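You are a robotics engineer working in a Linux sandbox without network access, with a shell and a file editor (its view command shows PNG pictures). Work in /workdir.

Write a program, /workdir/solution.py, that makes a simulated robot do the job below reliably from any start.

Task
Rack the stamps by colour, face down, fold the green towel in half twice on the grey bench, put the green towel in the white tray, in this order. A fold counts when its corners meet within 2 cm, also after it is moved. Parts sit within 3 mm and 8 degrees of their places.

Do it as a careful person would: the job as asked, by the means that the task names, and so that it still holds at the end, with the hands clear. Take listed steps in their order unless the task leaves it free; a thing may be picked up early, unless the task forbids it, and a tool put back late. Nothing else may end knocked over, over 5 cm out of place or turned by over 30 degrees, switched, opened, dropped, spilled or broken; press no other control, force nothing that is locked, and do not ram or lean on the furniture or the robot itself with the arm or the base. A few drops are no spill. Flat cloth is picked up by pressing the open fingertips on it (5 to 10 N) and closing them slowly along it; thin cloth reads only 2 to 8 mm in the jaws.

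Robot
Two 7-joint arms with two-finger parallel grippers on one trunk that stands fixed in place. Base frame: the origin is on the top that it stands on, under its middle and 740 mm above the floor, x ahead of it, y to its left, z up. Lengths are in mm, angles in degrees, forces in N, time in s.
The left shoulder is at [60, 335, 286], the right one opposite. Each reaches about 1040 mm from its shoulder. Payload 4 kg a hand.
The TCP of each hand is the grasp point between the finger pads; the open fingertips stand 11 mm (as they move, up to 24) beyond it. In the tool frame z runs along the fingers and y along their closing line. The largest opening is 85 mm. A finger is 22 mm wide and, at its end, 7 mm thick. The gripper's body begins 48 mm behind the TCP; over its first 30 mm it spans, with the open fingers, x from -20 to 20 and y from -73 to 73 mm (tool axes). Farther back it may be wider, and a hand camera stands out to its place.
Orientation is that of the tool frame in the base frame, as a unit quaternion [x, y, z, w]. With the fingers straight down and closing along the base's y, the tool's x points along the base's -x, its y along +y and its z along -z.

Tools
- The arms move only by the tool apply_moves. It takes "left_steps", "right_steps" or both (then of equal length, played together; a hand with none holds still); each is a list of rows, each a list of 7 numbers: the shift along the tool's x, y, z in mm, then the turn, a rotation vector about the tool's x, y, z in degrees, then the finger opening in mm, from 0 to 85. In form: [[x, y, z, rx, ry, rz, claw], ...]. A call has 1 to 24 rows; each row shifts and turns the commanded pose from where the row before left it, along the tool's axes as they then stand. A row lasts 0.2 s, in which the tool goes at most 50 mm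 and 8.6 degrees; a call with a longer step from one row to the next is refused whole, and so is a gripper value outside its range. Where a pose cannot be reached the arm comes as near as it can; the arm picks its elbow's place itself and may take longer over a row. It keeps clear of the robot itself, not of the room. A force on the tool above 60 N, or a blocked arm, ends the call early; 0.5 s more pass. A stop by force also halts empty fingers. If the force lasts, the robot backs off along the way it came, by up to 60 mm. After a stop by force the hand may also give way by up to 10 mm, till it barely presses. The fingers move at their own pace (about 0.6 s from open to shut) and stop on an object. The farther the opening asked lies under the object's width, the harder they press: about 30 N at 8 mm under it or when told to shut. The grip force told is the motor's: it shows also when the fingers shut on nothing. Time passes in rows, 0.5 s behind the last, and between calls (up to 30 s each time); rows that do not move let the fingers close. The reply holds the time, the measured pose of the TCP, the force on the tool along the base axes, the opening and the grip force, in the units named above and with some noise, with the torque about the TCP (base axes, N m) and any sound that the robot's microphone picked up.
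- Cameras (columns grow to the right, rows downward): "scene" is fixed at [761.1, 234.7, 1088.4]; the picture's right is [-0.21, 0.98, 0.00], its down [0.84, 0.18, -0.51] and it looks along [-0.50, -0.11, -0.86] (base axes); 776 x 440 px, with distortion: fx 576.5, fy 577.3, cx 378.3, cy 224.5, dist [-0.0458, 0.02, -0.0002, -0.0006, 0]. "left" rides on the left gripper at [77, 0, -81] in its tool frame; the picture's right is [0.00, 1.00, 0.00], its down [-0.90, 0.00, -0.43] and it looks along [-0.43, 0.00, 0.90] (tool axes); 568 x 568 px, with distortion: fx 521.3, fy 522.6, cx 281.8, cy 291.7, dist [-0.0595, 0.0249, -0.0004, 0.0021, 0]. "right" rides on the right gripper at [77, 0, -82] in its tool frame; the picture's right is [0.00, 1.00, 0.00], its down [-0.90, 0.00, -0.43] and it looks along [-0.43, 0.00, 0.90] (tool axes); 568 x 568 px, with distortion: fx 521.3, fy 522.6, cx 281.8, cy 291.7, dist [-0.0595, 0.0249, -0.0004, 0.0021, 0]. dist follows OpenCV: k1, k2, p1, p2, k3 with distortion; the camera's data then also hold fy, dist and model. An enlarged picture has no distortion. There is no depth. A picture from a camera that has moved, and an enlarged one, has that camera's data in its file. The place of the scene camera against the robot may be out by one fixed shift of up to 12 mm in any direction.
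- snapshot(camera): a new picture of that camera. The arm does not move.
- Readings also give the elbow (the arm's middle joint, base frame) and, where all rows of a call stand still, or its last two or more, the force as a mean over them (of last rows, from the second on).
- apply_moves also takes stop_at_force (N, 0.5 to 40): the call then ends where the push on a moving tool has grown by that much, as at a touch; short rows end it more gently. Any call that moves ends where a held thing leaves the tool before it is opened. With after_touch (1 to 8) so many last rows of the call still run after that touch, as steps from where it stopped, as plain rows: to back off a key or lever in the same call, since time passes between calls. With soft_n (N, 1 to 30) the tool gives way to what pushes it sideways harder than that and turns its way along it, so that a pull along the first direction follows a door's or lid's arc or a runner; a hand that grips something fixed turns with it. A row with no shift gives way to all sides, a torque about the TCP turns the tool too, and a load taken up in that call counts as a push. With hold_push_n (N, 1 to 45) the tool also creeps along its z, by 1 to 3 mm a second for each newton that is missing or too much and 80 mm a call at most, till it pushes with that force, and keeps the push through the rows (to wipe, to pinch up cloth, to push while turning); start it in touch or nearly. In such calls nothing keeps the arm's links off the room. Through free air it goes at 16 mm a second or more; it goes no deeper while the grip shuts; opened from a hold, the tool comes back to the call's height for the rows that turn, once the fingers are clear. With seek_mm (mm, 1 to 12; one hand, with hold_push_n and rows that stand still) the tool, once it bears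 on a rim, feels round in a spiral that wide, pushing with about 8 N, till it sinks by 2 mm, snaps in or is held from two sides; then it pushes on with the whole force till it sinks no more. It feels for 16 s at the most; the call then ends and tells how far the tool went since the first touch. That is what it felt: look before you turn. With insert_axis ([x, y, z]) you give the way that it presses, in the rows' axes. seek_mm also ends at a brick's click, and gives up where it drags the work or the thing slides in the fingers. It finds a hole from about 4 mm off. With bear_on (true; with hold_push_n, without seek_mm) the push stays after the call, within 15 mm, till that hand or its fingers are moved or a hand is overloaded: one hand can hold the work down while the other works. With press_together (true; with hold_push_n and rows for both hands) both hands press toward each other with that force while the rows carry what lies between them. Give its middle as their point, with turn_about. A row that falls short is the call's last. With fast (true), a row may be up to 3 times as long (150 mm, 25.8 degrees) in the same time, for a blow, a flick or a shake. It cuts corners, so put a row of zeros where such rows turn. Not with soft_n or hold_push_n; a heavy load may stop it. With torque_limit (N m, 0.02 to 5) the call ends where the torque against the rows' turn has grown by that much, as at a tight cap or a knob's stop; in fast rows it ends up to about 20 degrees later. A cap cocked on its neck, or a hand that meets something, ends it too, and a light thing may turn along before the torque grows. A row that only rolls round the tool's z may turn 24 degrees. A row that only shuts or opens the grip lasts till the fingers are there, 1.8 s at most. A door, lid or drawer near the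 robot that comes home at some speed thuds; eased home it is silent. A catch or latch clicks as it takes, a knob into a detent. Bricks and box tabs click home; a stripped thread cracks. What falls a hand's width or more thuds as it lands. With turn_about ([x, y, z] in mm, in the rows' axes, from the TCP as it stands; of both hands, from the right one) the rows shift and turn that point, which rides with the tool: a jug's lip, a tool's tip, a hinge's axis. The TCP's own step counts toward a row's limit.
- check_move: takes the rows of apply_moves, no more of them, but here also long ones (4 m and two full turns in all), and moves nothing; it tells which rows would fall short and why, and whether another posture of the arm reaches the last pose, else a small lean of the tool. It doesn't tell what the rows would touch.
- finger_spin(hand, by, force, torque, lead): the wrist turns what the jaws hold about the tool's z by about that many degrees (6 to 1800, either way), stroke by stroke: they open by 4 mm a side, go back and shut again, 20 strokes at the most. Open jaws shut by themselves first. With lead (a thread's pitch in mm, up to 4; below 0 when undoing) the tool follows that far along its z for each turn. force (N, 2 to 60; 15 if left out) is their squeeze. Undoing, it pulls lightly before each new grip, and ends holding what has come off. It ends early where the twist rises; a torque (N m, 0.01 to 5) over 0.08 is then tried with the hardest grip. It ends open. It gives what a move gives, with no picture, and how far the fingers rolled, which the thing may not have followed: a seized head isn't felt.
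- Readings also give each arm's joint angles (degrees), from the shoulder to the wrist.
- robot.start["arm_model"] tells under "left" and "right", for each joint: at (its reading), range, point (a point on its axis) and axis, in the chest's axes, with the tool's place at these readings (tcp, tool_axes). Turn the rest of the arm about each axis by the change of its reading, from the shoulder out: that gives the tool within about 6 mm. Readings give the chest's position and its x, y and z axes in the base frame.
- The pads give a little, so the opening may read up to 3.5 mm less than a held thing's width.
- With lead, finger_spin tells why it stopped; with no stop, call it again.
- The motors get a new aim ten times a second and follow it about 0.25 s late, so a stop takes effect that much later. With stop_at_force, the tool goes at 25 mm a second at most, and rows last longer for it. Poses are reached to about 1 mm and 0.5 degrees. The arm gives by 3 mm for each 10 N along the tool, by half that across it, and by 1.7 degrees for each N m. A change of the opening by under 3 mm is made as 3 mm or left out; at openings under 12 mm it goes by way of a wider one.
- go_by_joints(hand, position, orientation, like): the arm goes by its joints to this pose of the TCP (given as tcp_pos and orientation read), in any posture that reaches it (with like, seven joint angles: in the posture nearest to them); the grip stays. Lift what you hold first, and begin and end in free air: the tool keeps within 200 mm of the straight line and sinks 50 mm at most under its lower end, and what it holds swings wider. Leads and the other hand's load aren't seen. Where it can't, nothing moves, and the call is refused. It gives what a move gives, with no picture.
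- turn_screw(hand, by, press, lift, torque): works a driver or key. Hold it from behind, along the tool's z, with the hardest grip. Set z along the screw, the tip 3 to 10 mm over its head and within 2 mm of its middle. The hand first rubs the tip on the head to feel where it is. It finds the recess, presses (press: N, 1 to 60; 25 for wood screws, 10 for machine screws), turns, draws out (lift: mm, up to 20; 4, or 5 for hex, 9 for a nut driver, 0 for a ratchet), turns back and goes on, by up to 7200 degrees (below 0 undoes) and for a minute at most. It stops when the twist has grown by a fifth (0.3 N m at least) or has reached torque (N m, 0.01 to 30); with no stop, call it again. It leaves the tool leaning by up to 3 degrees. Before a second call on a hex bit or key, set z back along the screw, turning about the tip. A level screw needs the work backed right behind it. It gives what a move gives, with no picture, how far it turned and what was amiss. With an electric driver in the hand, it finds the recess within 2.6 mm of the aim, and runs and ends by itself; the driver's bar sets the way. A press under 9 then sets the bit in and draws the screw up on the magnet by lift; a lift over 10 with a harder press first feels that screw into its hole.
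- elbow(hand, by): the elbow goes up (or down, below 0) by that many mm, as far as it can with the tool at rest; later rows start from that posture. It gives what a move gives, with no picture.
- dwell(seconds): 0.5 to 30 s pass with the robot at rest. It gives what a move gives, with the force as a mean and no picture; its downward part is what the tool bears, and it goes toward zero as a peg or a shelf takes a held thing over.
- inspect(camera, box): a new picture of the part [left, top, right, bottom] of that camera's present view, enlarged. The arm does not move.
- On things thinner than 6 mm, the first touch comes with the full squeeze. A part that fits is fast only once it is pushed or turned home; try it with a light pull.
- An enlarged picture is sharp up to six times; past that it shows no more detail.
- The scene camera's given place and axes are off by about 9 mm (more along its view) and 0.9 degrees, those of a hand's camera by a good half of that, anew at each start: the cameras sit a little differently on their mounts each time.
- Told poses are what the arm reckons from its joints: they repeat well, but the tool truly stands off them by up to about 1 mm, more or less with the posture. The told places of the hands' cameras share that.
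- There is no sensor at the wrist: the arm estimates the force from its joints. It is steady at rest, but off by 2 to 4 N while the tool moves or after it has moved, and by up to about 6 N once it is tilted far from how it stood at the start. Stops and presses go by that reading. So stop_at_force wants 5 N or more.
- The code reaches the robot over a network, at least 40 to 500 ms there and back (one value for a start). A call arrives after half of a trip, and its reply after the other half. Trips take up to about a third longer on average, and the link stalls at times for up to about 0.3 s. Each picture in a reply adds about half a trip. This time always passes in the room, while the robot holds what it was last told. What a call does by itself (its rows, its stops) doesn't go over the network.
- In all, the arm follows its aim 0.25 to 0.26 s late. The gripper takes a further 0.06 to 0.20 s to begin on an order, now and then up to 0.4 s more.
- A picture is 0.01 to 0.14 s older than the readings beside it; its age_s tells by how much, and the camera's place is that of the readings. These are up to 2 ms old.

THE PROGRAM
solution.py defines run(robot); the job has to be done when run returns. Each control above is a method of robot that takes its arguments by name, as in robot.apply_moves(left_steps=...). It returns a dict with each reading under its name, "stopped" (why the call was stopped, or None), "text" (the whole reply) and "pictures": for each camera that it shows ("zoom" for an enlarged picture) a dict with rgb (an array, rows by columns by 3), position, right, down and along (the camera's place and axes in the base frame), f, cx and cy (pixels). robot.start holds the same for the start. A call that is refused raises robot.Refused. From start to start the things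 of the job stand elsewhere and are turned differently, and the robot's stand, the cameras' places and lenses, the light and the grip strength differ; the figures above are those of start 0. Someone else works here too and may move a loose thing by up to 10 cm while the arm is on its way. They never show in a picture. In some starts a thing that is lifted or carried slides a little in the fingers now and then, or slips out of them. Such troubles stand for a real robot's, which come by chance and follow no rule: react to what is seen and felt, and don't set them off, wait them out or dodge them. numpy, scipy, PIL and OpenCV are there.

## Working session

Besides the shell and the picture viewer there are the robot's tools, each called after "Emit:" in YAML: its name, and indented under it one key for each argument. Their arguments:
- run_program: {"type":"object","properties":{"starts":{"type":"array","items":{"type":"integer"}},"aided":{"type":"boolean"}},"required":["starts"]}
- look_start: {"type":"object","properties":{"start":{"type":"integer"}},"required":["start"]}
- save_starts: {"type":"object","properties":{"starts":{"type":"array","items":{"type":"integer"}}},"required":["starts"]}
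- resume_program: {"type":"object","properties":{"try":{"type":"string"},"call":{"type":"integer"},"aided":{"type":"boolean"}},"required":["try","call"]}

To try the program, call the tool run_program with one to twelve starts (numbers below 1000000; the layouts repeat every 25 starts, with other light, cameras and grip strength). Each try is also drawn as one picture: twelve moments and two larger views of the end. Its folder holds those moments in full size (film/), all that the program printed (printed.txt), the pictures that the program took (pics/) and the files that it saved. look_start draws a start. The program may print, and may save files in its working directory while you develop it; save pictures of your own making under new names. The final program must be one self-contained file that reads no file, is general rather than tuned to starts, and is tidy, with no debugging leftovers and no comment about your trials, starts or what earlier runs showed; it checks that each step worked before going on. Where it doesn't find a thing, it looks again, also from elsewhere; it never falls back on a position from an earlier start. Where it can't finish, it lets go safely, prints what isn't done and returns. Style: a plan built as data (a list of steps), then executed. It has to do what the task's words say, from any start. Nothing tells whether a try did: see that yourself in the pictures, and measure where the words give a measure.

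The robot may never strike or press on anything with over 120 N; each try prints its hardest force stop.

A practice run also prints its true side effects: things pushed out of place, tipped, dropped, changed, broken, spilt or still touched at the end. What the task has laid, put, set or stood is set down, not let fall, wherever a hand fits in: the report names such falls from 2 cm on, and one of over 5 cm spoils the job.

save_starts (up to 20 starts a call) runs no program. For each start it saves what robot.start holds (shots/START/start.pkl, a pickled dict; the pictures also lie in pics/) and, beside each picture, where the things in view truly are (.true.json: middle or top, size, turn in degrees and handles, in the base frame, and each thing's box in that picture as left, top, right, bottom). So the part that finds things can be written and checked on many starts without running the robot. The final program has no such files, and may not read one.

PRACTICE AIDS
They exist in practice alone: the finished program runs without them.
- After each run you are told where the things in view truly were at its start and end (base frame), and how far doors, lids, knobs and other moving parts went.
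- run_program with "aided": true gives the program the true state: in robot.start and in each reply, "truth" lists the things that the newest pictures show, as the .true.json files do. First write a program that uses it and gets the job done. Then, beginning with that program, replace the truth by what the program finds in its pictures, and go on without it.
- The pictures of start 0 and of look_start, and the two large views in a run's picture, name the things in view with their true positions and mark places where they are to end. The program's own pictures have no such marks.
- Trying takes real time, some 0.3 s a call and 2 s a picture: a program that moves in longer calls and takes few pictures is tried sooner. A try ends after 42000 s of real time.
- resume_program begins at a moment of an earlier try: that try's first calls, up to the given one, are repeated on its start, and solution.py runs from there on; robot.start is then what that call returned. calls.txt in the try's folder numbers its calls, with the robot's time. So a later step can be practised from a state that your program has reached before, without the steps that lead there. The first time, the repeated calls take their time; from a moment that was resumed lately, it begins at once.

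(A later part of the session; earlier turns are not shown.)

```bash
cd /workdir && ls && wc -l src/*.py
```

```text
__pycache__
_state.py
dbg.py
ed.py
exp.py
exp2.py
explib.py
explib2.py
final.py
kin.py
layers.py
lc.sh
lg.sh
load.py
mk.sh
mont.py
once.py
pics
pics.py
pics2.py
resume.py
runs
shots
show.sh
sl.sh
solution.py
src
src_good1
src_good2
src_good3
src_old1
src_old2
src_old3
start0
t1.py
t_a.py
t_aim.py
t_chi.py
t_die.py
t_die2.py
t_fl.py
t_heaps.py
t_ins.py
t_tips.py
view
x1.py
   60 src/00_head.py
  290 src/05_motion.py
   96 src/10_vision.py
  160 src/20_stampvision.py
  356 src/30_stamps.py
  121 src/40_towelvision.py
  470 src/50_towel.py
   53 src/90_plan.py
 1606 total
```

```bash
cd /workdir && cat src/50_towel.py
```

```text
# ---------------------------------------------------------------- folding the towel

PINCH_OPENING, PINCH_FORCE, PINCH_DEPTH = 46.0, 9.5, 26.0
CLOTH_RELEASE = 36.0
OVERHANG, CORNER_INSET = 15.0, 15.0
DIAGONAL = float(np.hypot(TOWEL_WIDTH, TOWEL_LENGTH))
HANG_HEIGHT = TOWEL_LENGTH
AHEAD, LEFT = towards(0), towards(90)
LOOKOUTS = [(300, 150, 0), (300, -100, 0), (180, 150, 0), (330, 300, 0), (300, -250, 0)]


def pinching(place, height, rotation):
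    """The pose with the opened fingertips at a height over a place."""
    return Pose(at_height(place, height) - rotation.apply(UP * tip_reach(PINCH_OPENING)), rotation)


def other_than(hand):
    return HANDS[1 - HANDS.index(hand)]


class TowelWork:
    """Spreads the towel, folds it twice and lays it in the tray.

    Edges that have to meet are slid over the bench's front edge and taken by their faces, which leaves them flat."""

    def __init__(self, arms):
        self.arms = arms
        self.edge = None
        self.place = None
        self.spent = []
        self.spare = {}
        self.twist = {}
        self.front = {}
        self.size = np.array([TOWEL_WIDTH, TOWEL_LENGTH])
        self.layers = 1

    def find_edge(self):
        edges = [find_front_edge(self.arms.look_down("left", (BENCH_HIGH[0] - 45, y, 0), 330)) for y in (-60, 40)]
        if np.ptp(edges) > 4:
            raise Trouble("the bench's front edge is not clearly to be seen")
        self.edge = np.mean(edges)
        log("edge", edges)

    def outline(self, hand):
        return Shape([self.arms.look(hand)], self.arms.grey[hand])

    def survey(self, hand, distance=400, level=CLOTH_LEVEL):
        """The towel's whole outline, from as many places as it takes."""
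        arms, views = self.arms, []
        if self.place is None:
            scene = arms.look("scene")
            shape = Shape([scene], bench_grey(scene))
            self.place = shape.points.mean(0) if shape.area > 3000 else LOOKOUTS[0]
        low, high = (180, -250, 0), (400, 330 + 200 * SIDE[hand], 0)
        place = np.clip(self.place, low, high)
        for elsewhere in LOOKOUTS:
            views.append(arms.look_down(hand, place, distance))
            shape = Shape(views, arms.grey[hand], level)
            if shape.area < 3000:
                place = np.clip(elsewhere, low, high)
                continue
            self.place, before = shape.points.mean(0), place
            if len(shape.cut) > 20:
                place = np.clip(0.6 * shape.cut[len(shape.cut) // 2] + 0.4 * self.place, low, high)
            if length(place - before) < 25 or len(views) > 2:
                return shape
        self.place = None
        raise Trouble("the towel is not to be seen")

    def holds(self, hand):
        return self.arms.grip[hand] == 0 and self.arms.opening(hand) >= 1.0

    def check_hold(self, *hands):
        log("hold", [self.arms.opening(hand) for hand in hands])
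        for hand in hands:
            if not self.holds(hand):
                raise Trouble(f"the {hand} hand has no hold of the towel")

    def plan_pinch(self, hand, tip):
        """How well and with what turn a hand can close across a tip, if may be with its camera on the cloth's side."""
        posts, choices = fixed_posts(hand) + self.arms.posts, []
        for twist, skew, pitch in itertools.product((0, -180), (0, -25, 25, -45, 45), (0, -10, 10, -20, 20)):
            yaw = heading(tip.inward) + 180 + twist + skew
            poses = [pinching(tip.place + PINCH_DEPTH * tip.inward, z, attitude(yaw, pitch)) for z in (0, 110)]
            room = min(min(ease(hand, pose), clearance(pose, PINCH_OPENING, posts) / 3, 8) for pose in poses)
            beyond = max(0, poses[0].position[0] + 22 * abs(towards(yaw)[1]) - self.edge)
            choices.append((room - beyond + twist / 90 - abs(skew) / 15 - abs(pitch) / 5, twist, yaw, pitch))
        return max(choices)

    def pinch(self, hand, tip):
        """Presses the open fingertips on a tip of the towel and closes them; where no fold rises, it takes more."""
        arms = self.arms
        _, self.twist[hand], yaw, pitch = self.plan_pinch(hand, tip)
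        rotation, above = attitude(yaw, pitch), 10 + abs(pitch) / 5
        for more in (0, 4, 8, 12):
            arms.travel(hand, pinching(tip.place + PINCH_DEPTH * tip.inward, 130, rotation), PINCH_OPENING + 20)
            seen = [other for other in self.outline(hand).tips() if length(other.place - tip.place) < 35]
            if not seen:
                raise Trouble("the towel's tip is no longer where it was")
            tip = min(seen, key=lambda other: length(other.place - tip.place) + other.angle / 4)
            log("pinch", hand, tip.place, heading(tip.inward), tip.angle, yaw, pitch, towel())
            spot, opening = tip.place + (PINCH_DEPTH + more) * tip.inward, PINCH_OPENING + 2 * more
            arms.move({hand: [pinching(spot, height, rotation) for height in (30, above)]}, 25, {hand: opening})
            arms.pause()
            log("  level", (rotation.inv() * arms.pose(hand).rotation).as_rotvec(degrees=True), arms.force(hand), arms.reading[hand + "_torque"])
            ramp = np.r_[[opening] * 6, np.arange(opening - 4, 12, -4), 0]
            arms.follow({hand: [Pose(arms.pose(hand).position, rotation)] * len(ramp)}, {hand: ramp},
                        hold_push_n=PINCH_FORCE + float(np.clip(arms.force(hand)[2], -3, 3)))
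            log("  shut", (rotation.inv() * arms.pose(hand).rotation).as_rotvec(degrees=True), arms.force(hand), arms.tips(hand) - spot, arms.opening(hand))
            arms.push({hand: arms.shifted(hand, 30 * UP)}, 15)
            if self.holds(hand) and not arms.reading["stopped"]:
                return
            self.release([hand])
        raise Trouble("the fingers raise no fold in the towel")

    def release(self, hands, away=0.0, opening=CLOTH_RELEASE, rise=12):
        """Opens the fingers, draws them away from the cloth while it sinks off them, and rises clear of it."""
        arms = self.arms
        arms.set_grip({hand: opening for hand in hands})
        arms.move({hand: arms.shifted(hand, away + rise * UP) for hand in hands}, 8)
        arms.move({hand: arms.shifted(hand, 110 * UP) for hand in hands}, 25)

    def carry(self, span, yaw, stations, step=20):
        """Moves both hands, span apart, through stations.

        Each gives their middle, the turn of their line, and either one lean ahead or the leans of each hand."""
        def pose(hand, middle, turn, *leans):
            lean = leans[HANDS.index(hand)] if len(leans) > 1 else (leans[0], 0)
            return tips_at(np.array(middle) + SIDE[hand] * span / 2 * towards(90 + turn),
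                           SIDE[hand] * yaw + turn + self.twist[hand], lean)

        self.arms.move({hand: [pose(hand, *station) for station in stations] for hand in HANDS}, step)
        self.check_hold(*HANDS)

    def span(self):
        return length((self.arms.tips("left") - self.arms.tips("right"))[:2])

    def stretch(self, span, hands):
        """Draws the hands apart to a span, or till the cloth between them is taut."""
        arms, more = self.arms, span - self.span()
        line = unit((arms.tips("left") - arms.tips("right")) * (1, 1, 0))
        if more > 0:
            arms.push({hand: arms.shifted(hand, SIDE[hand] * more / len(hands) * line) for hand in hands}, 4,
                      stop_at_force=7)
        log("stretched", round(span - more), self.span(), arms.force("left"), arms.force("right"))
        self.check_hold(*HANDS)

    def take_corner(self):
        """Takes the flattest and squarest corner with the right hand; one that has not served before goes first."""
        self.arms.rest("left")
        shape = self.survey("right")

        def merit(tip):
            awkward = 8 * max(0, 5 - self.plan_pinch("right", tip)[0]) + max(0, 110 - tip.place[0]) / 2
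            spent = 40 * sum(length(tip.place[:2] - place[:2]) < 60 for place in self.spent[-3:])
            log("  tip", tip.place, round(shape.flaws(tip.place)), round(awkward), spent)
            return -shape.flaws(tip.place) - awkward - spent

        tip = max(shape.tips(), key=merit, default=None)
        if tip is None:
            raise Trouble("no corner of the towel is to be seen")
        self.spent.append(tip.place)
        self.pinch("right", tip)

    def trail(self):
        """Hangs the towel from the right hand and trails it along the bench; gives the tip that comes last."""
        arms = self.arms
        x, yaw = self.edge - 145, self.twist["right"] - 90
        self.place = np.array([x, -40, 0])
        position, rotation = arms.pose("right")
        arms.move({"right": Pose(np.array([x + 20, position[1] / 2 + 90, 220]), rotation)})
        arms.move({"right": tips_at((x, 300, DIAGONAL - 20), yaw, (0, -45))}, 30)
        self.check_hold("right")
        arms.move({"right": [tips_at((x, 110, 370), yaw, (10, -20)), tips_at((x, -210, 70), yaw, (12, 5)),
                             tips_at((x, -275, 25), yaw, (10, 8))]}, 25)
        shape, held = Shape([arms.look_down("left", (x, 90, 0), 380)], arms.grey["left"]), arms.tips("right")
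        tail = max(shape.tips(), key=lambda tip: length(tip.place - held) - tip.angle / 2, default=None)
        if tail is None:
            raise Trouble("the towel does not trail out")
        log("kite", tail.place, length(tail.place - held), tail.angle, shape.flaws(tail.place), towel())
        return tail

    def take_diagonal(self):
        """The left hand takes the trailing corner. If that is not the opposite one, the right hand changes to it."""
        for _ in range(5):
            tail = self.trail()
            if length(tail.place - self.arms.tips("right")) > TOWEL_LENGTH - 5:
                return self.pinch("left", tail)
            self.release(["right"], -15 * LEFT)
            self.arms.rest("left")
            self.pinch("right", tail)
        raise Trouble("the towel does not hang open")

    def next_corner(self, shape, hand):
        """Of the towel laid down from its diagonal, the free corner that comes first along the hem from a hand."""
        held = self.arms.tips(hand)
        tips = [tip for tip in shape.tips() if tip.place[0] > held[0] + 60 and length(tip.place - held) > 120]
        if not tips:
            raise Trouble("no free corner of the towel is to be seen")
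        return max(tips, key=lambda tip: SIDE[hand] * heading(tip.place - held) - tip.angle / 4)

    def lean_away(self, hand, place):
        """Leans a hand about its fingertips, so that its wrist leaves room for the other hand over a place."""
        def merit(pose):
            room = min(ease(hand, pose), clearance(pose, 0, fixed_posts(hand) + self.arms.posts), 3)
            return 20 * room + min(length((wrist_of(pose) - place)[:2]), 210)

        yaw = 90 * SIDE[hand] + self.twist[hand]
        poses = [tips_at(self.arms.tips(hand), yaw, (ahead, aside)) for ahead in (25, 15, 5) for aside in (0, 10, 20)]
        log("  lean", [round(merit(pose)) for pose in poses])
        self.arms.move({hand: max(poses, key=merit)})

    def take_short_side(self):
        """Lays the towel down from its diagonal. The hand farther from the upper layer's free corner changes to it."""
        arms, taut = self.arms, DIAGONAL - 2 * PINCH_DEPTH
        self.carry(min(self.span(), taut) - 10, 90, [((300, 0, 200), 0, 25), ((260, 30, 290), 0, 40)], 30)
        self.stretch(taut, HANDS)
        self.carry(self.span() - 8, 90, [((self.edge + 50, 70, 260), 0, 0), ((self.edge + 50, 70, 140), 0, 0),
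                                         ((self.edge - 135, 70, 115), 1, 20), ((self.edge - 230, 70, 20), 2, 25)])
        self.place = np.array([self.edge - 100, 70, 0])
        shape = Shape([arms.look_closely(self.place, 190)], arms.grey["scene"])

        def on_top(hand):
            corner = self.next_corner(shape, hand).place
            too_far = length(corner - arms.tips(hand)) > TOWEL_WIDTH + 25
            log("  top", hand, corner, too_far, shape.hem_strength(corner, -SIDE[hand] * np.arange(105, 156, 2)))
            return not too_far, shape.hem_strength(corner, -SIDE[hand] * np.arange(105, 156, 2))

        keeper = max(HANDS, key=on_top) if self.span() > TOWEL_LENGTH - 15 else "right"
        taker = other_than(keeper)
        self.spent += [arms.tips(hand) for hand in HANDS]
        self.release([taker], 10 * AHEAD)
        tip = self.next_corner(Shape([arms.look_down(taker, self.place, 380)], arms.grey[taker]), keeper)
        log("triangle", keeper, tip.place, length(tip.place - arms.tips(keeper)), towel())
        if not 160 < length(tip.place - arms.tips(keeper)) < TOWEL_WIDTH + 10:
            raise Trouble("the towel's short side does not lie free")
        self.lean_away(keeper, tip.place)
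        self.pinch(taker, tip)
        arms.move({hand: arms.shifted(hand, 100 * UP) for hand in HANDS}, 30)
        self.stretch(TOWEL_WIDTH - 55, [taker])
        if self.span() < TOWEL_WIDTH - 110:
            raise Trouble("the towel's short side does not come free")

    def spread(self):
        """Hangs the towel from a short side and draws it over the bench's edge, so that the other one lies flat."""
        span, edge = self.span() - 3, self.edge
        for step, stations in ((30, [(350, 80, 280, 20), (edge - 50, 55, HANG_HEIGHT + 5, 15)]),
                               (25, [(edge + 30, 55, HANG_HEIGHT + 5, 0), (edge + 30, 55, HANG_HEIGHT - 75, 0),
                                     (330, 55, 230, 15), (250, 55, 175, 25), (170, 55, 175, 30),
                                     (210, 55, 90, 15), (275, 55, 20, 0)])):
            self.carry(span, 110, [((x, y, z), 0, lean) for x, y, z, lean in stations], step)
            log("spread", peek(self.arms, 280, (380, 55, 150)))
        self.release(HANDS)
        self.place = np.array([edge - 130, 55, 0])

    def slide(self, corners, goal, yaw, lean):
        """Slides the towel by its front corners, with the fingertips pressed on it, till their middle is at a goal."""
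        arms, opening = self.arms, 16
        middle, side = (corners["left"] + corners["right"]) / 2, corners["left"] - corners["right"]

        def on(hand, part, z):
            turn = (1 - part) * (heading(side) - 90)
            place = (middle + part * (at_height(goal, 0) - middle) - 42 * towards(turn)
                     + SIDE[hand] * (length(side) / 2 - 25) * towards(turn + 90))
            return tips_at(place + z * UP, yaw * SIDE[hand] + turn, (0, lean * SIDE[hand]), opening)

        for hand in reversed(HANDS):
            if arms.miss(hand, on(hand, 0, 90)) > 30:
                above = on(hand, 0, 110)
                arms.travel(hand, Pose(above.position + 50 * SIDE[hand] * LEFT, above.rotation), opening)
        level = 1 + CLOTH_LEVEL * self.layers
        arms.move({hand: [on(hand, 0, z) for z in (40, level + 8, level)] for hand in HANDS})
        offset = float(np.clip(max(arms.force(hand)[2] for hand in HANDS), 0, 3))
        rows = 3 + int(max(length(on(hand, 1, 0).position - on(hand, 0, 0).position) for hand in HANDS) / 10)
        parts = np.r_[[0] * 4, np.linspace(0, 1, min(rows, 19)), 1]
        log("  press", [(arms.tips(hand)[2].round(1), arms.force(hand)[2]) for hand in HANDS])
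        arms.follow({hand: [on(hand, part, level) for part in parts] for hand in HANDS}, hold_push_n=7 + offset)
        log("  pressed", [(arms.tips(hand)[2].round(1), arms.force(hand)[2]) for hand in HANDS])
        arms.move({hand: on(hand, 1, 100) for hand in HANDS}, 25)

    def slide_out(self, corners, y, yaw, lean):
        """Slides the towel's front side just over the bench's edge; tells along y where to take its corners."""
        half = length(corners["left"] - corners["right"]) / 2
        for _ in range(4):
            self.slide(corners, (self.edge + OVERHANG, y), yaw, lean)
            corners = {hand: self.outline(hand).corner(AHEAD + SIDE[hand] * LEFT, (self.edge, y + SIDE[hand] * half))
                       for hand in HANDS}
            y = (corners["left"][1] + corners["right"][1]) / 2
            log("slid", corners, towel())
            if all(5 < corner[0] - self.edge < OVERHANG + 7 for corner in corners.values()):
                self.spare = {hand: max(corners[hand][0] - self.edge, OVERHANG - 5) for hand in HANDS}
                return {hand: corners[hand][1] - CORNER_INSET * SIDE[hand] for hand in HANDS}
        raise Trouble("the towel did not slide to the bench's edge")

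    def take_faces(self, places, yaw, lean):
        """Takes the cloth that sticks out over the bench's edge by its faces; the lower finger sweeps it up."""
        arms, tilt, wide = self.arms, 50, 48
        across = np.array([-np.cos(np.radians(tilt)), 0, np.sin(np.radians(tilt))])

        def lower_tip_at(hand, out, z, opening):
            place = (self.edge + out + 11 * np.sin(np.radians(lean)), places[hand], z)
            leans = (tilt - max(z - 3, 0) / 4, lean * SIDE[hand])
            return tips_at(place + across * opening / 2, yaw * SIDE[hand], leans, opening)

        for step, stations in ((35, [(28, 60, wide), (28, -8, wide), (0, -24, wide)]),
                               (20, [(0, -15, wide), (4, -7, wide), (0, -4, wide), (0, 0, wide),
                                     (0, 2, 30), (0, 3, 12), (0, 3, 0), (0, 3, 0)])):
            arms.move({hand: [lower_tip_at(hand, *station) for station in stations] for hand in places}, step,
                      {hand: [station[2] for station in stations] for hand in places})
        arms.pause()
        self.twist = dict.fromkeys(HANDS, 0)
        log("face", [arms.force(hand) for hand in places])
        self.check_hold(*places)

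    def find_hem(self):
        """The corners of the short side that lies flat and faces the bench's edge."""
        self.arms.rest("left")
        shape = self.survey("right", 430)

        def misfit(pair):
            right, left = (tip.place for tip in pair)
            angles = [shape.around(corner, 50)[0] for corner in (right, left)]
            return max(abs(length(left - right) - TOWEL_WIDTH) / 18, abs(heading(left - right) - 90) / 28,
                       shape.crookedness(right, left) / 15, np.abs(np.subtract(angles, 95)).max() / 20)

        facing = [tip for tip in shape.tips() if tip.inward @ AHEAD < 0]
        pair = min(itertools.permutations(facing, 2), key=misfit, default=None)
        log("hem", pair and [misfit(pair), pair[0].place, pair[1].place, shape.crookedness(pair[0].place, pair[1].place), [shape.around(t.place, 50)[0] for t in pair]], towel())
        if pair is None or misfit(pair) > 1:
            raise Trouble("the towel does not lie flat")
        return {hand: shape.corner(-tip.inward, tip.place) for hand, tip in zip(reversed(HANDS), pair)}

    def take_hem(self):
        corners, self.layers = self.find_hem(), 1
        if max(corner[0] for corner in corners.values()) > self.edge + OVERHANG:
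            self.slide(corners, (self.edge - 45, 40), 90, 0)
            corners = self.find_hem()
        self.size = np.array([1, TOWEL_LENGTH / TOWEL_WIDTH]) * length(corners["left"] - corners["right"])
        self.take_faces(self.slide_out(corners, 30, 90, 0), 90, 0)

    def find_ends(self, turn):
        """The corners that lie on the bench ahead of the hands, whose line is turned so far from the bench's edge."""
        ahead, aside = towards(180 + turn), towards(90 + turn)
        ends = {hand: self.outline(hand).corner(ahead + SIDE[hand] * aside, self.arms.tips(hand) + 90 * ahead)
                for hand in HANDS}
        log("ends", ends, length(ends["left"] - ends["right"]), towel())
        return ends

    def lay_onto(self, ends, span, yaw, stations, drift):
        """Lays the held corners on the lying ones, allowing for their drift as they slip off the fingers.

        Stations tell how far short of the aim and how high the hands are, and their leans."""
        ahead = np.cross(UP, unit(ends["left"] - ends["right"]))
        aims = {hand: ends[hand] - ahead * self.spare[hand] - at_height(drift, 0) for hand in HANDS}
        middle, turn = (aims["left"] + aims["right"]) / 2, heading(aims["left"] - aims["right"]) - 90
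        self.carry(span, yaw, [(middle - short * ahead + z * UP, turn, *leans) for short, z, *leans in stations], 15)
        self.release(HANDS, 22 * ahead, 20, -2)
        self.place = middle - 60 * ahead

    def check_fold(self, crease, size):
        """Makes sure of a fold whose crease faces a direction, and notes the front corners."""
        self.arms.rest("left")
        shape = self.survey("right", 150 + size[0])
        log("fold", towel())
        if not shape.is_folded(crease, size):
            raise Trouble("the towel's corners do not meet")
        self.front = {hand: shape.corner(AHEAD + SIDE[hand] * LEFT) for hand in HANDS}
        self.layers *= 2

    def fold_once(self):
        """Lays the hanging towel down along the bench's edge and brings the held side back onto the other."""
        span = self.span() + 3
        x, y = self.edge - 3 - self.size[0] / 2, self.arms.tips("left")[1] - span / 2
        self.carry(span, 90, [((self.edge - 20, y, 80), 0, 30),
                              ((350, y, 240), 0, 20),
                              ((340, 70, HANG_HEIGHT), 0, (20, -5), (15, 0)),
                              ((x + 15, 100, HANG_HEIGHT), -30, (12, 0), (10, 0)),
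                              ((x + 10, 135, HANG_HEIGHT), -60, (6, 0), (3, -5))], 30)
        for _ in range(3):
            self.carry(span, 90, [((x, 170, HANG_HEIGHT), -90, (5, 0), (0, -20)),
                                  ((x, -30, 290), -90, (0, 0), (0, 10)),
                                  ((x, -95, 175), -90, (0, 0), (0, 15)),
                                  ((x, 20, 125), -90, (0, 0), (0, 0))])
            ends = self.find_ends(-90)
            hem = ends["left"] - ends["right"]
            if abs(length(hem) - self.size[0]) < 10 and abs(heading(hem)) < 7:
                break
        else:
            raise Trouble("the towel does not lie down straight")
        self.lay_onto(ends, span, 90, [(90, 125, 0), (25, 60, (0, 0), (0, 5)), (0, 9, (0, 0), (0, 5))], (1, 10))
        self.check_fold(-LEFT, self.size / (1, 2))

    def fold_twice(self):
        """Takes both layers at the front end and lays it on the other end."""
        arms = self.arms
        self.take_faces(self.slide_out(self.front, self.place[1], -90, 8), -90, 8)
        span, start = self.span() + 2, at_height((arms.tips("left") + arms.tips("right")) / 2, 0)
        arc = ((-20, 45, 35, 8), (-70, 100, 15, 8), (-128, 120, 0, 8), (-184, 100, -5, 3))
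        self.carry(span, -90, [(start + (x, 0, z), 0, (tilt, lean), (tilt, -8)) for x, z, tilt, lean in arc], 15)
        self.lay_onto(self.find_ends(0), span, -90,
                      [(70, 100, (-5, 3), (-5, -9)), (25, 55, (0, -1), (2, -9)), (0, 14, (6, -3), (8, -9))], (-13, -3))
        arms.move({hand: arms.shifted(hand, (130, 100 * SIDE[hand], 0)) for hand in HANDS})
        self.check_fold(AHEAD, self.size[::-1] / 2)

    def locate_tray(self):
        arms = self.arms
        scene = arms.look("scene")
        guess = find_tray(scene, bench_grey(scene))
        places = [(x, y, 0) for y in (530, 440, 620) for x in (250, 170, 330)]
        for place in ([guess[0]] if guess else []) + places:
            tray = find_tray(arms.look_down("left", place, 470), arms.grey["left"])
            log("tray", guess, tray)
            if tray:
                return tray
        raise Trouble("the tray is not to be seen")

    def put_in_tray(self):
        """Takes the folded towel by the middle of its last crease and draws it over the rim into the tray."""
        arms = self.arms
        middle = np.mean(list(self.slide_out(self.front, self.place[1], -90, 8).values()))
        arms.move({hand: arms.shifted(hand, (0, 100 * SIDE[hand], 30)) for hand in HANDS})
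        arms.rest("right")
        tray, turn = self.locate_tray()
        arms.travel("left", tips_at((self.edge, middle, 130), 90, (10, 0)), 48)
        self.take_faces({"left": middle}, 90, 0)

        def holding(place, course, tilt):
            """The pose that draws the towel on a course; close to the shoulder, the wrist leans away from it."""
            poses = [tips_at(place, course + 90, tilt * towards(course)[:2] + (more, 0)) for more in range(0, 40, 5)]
            return max(poses, key=lambda pose: min(ease("left", pose), 4))

        start, along = at_height(arms.tips("left"), 0), towards(turn + 90)
        rim, end = tray - TRAY_SIZE[1] / 2 * along, tray + (self.size[0] / 4 - OVERHANG - 8) * along
        way = [(start + (8, 0, 25), 0, 45), (start + (18, 45, 35), 20, 40),
               (start + (5, 115, 35), 55, 35), (start + (-45, 180, 35), 90, 30),
               (rim + (85, -115, 45), 110, 25), (rim + (35, -45, 75), 115, 25), (rim + (-5, 55, 70), 105, 35),
               (end + (-5, -20, 45), 92 + turn, 45), (end + (0, 3, 35), 90 + turn, 45),
               (end + (0, 0, TRAY_FLOOR + 14), 90 + turn, 25)]
        arms.move({"left": [holding(*station) for station in way]}, 15)
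        self.check_hold("left")
        self.release(["left"], 6 * along, 24)
        self.place = tray

    def check_tray(self):
        """Makes sure that the towel lies inside the tray, still folded, and takes the hand away."""
        tray, turn = self.locate_tray()
        shape = self.survey("left", 350, TRAY_FLOOR + 2 * CLOTH_LEVEL)
        if (np.abs((shape.points - tray) @ np.c_[towards(turn), towards(turn + 90)]) > TRAY_SIZE / 2).any():
            raise Trouble("the towel does not lie inside the tray")
        log("fold", towel())
        if not shape.is_folded(towards(turn + 90), self.size[::-1] / 2):
            raise Trouble("the towel's corners no longer meet")
        self.arms.rest("left")

    def let_go(self):
        """Lays down over the bench whatever the hands hold of the towel, and takes them away."""
        arms = self.arms
        holding = [hand for hand in HANDS if self.holds(hand)]
        for hand in HANDS:
            if hand not in holding:
                arms.rest(hand)
        if holding:
            middle = np.mean([arms.tips(hand) for hand in holding], 0)
            goal = np.clip(middle, (250, -100, 20), (self.edge - 100, 250, 20))
            arms.push({hand: [arms.shifted(hand, at_height(goal, z) - middle) for z in (max(middle[2], 20), 20)]
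                       for hand in holding}, 25)
            self.spent += [arms.tips(hand) for hand in holding]
            self.release(holding)
        for hand in holding:
            arms.rest(hand)
```

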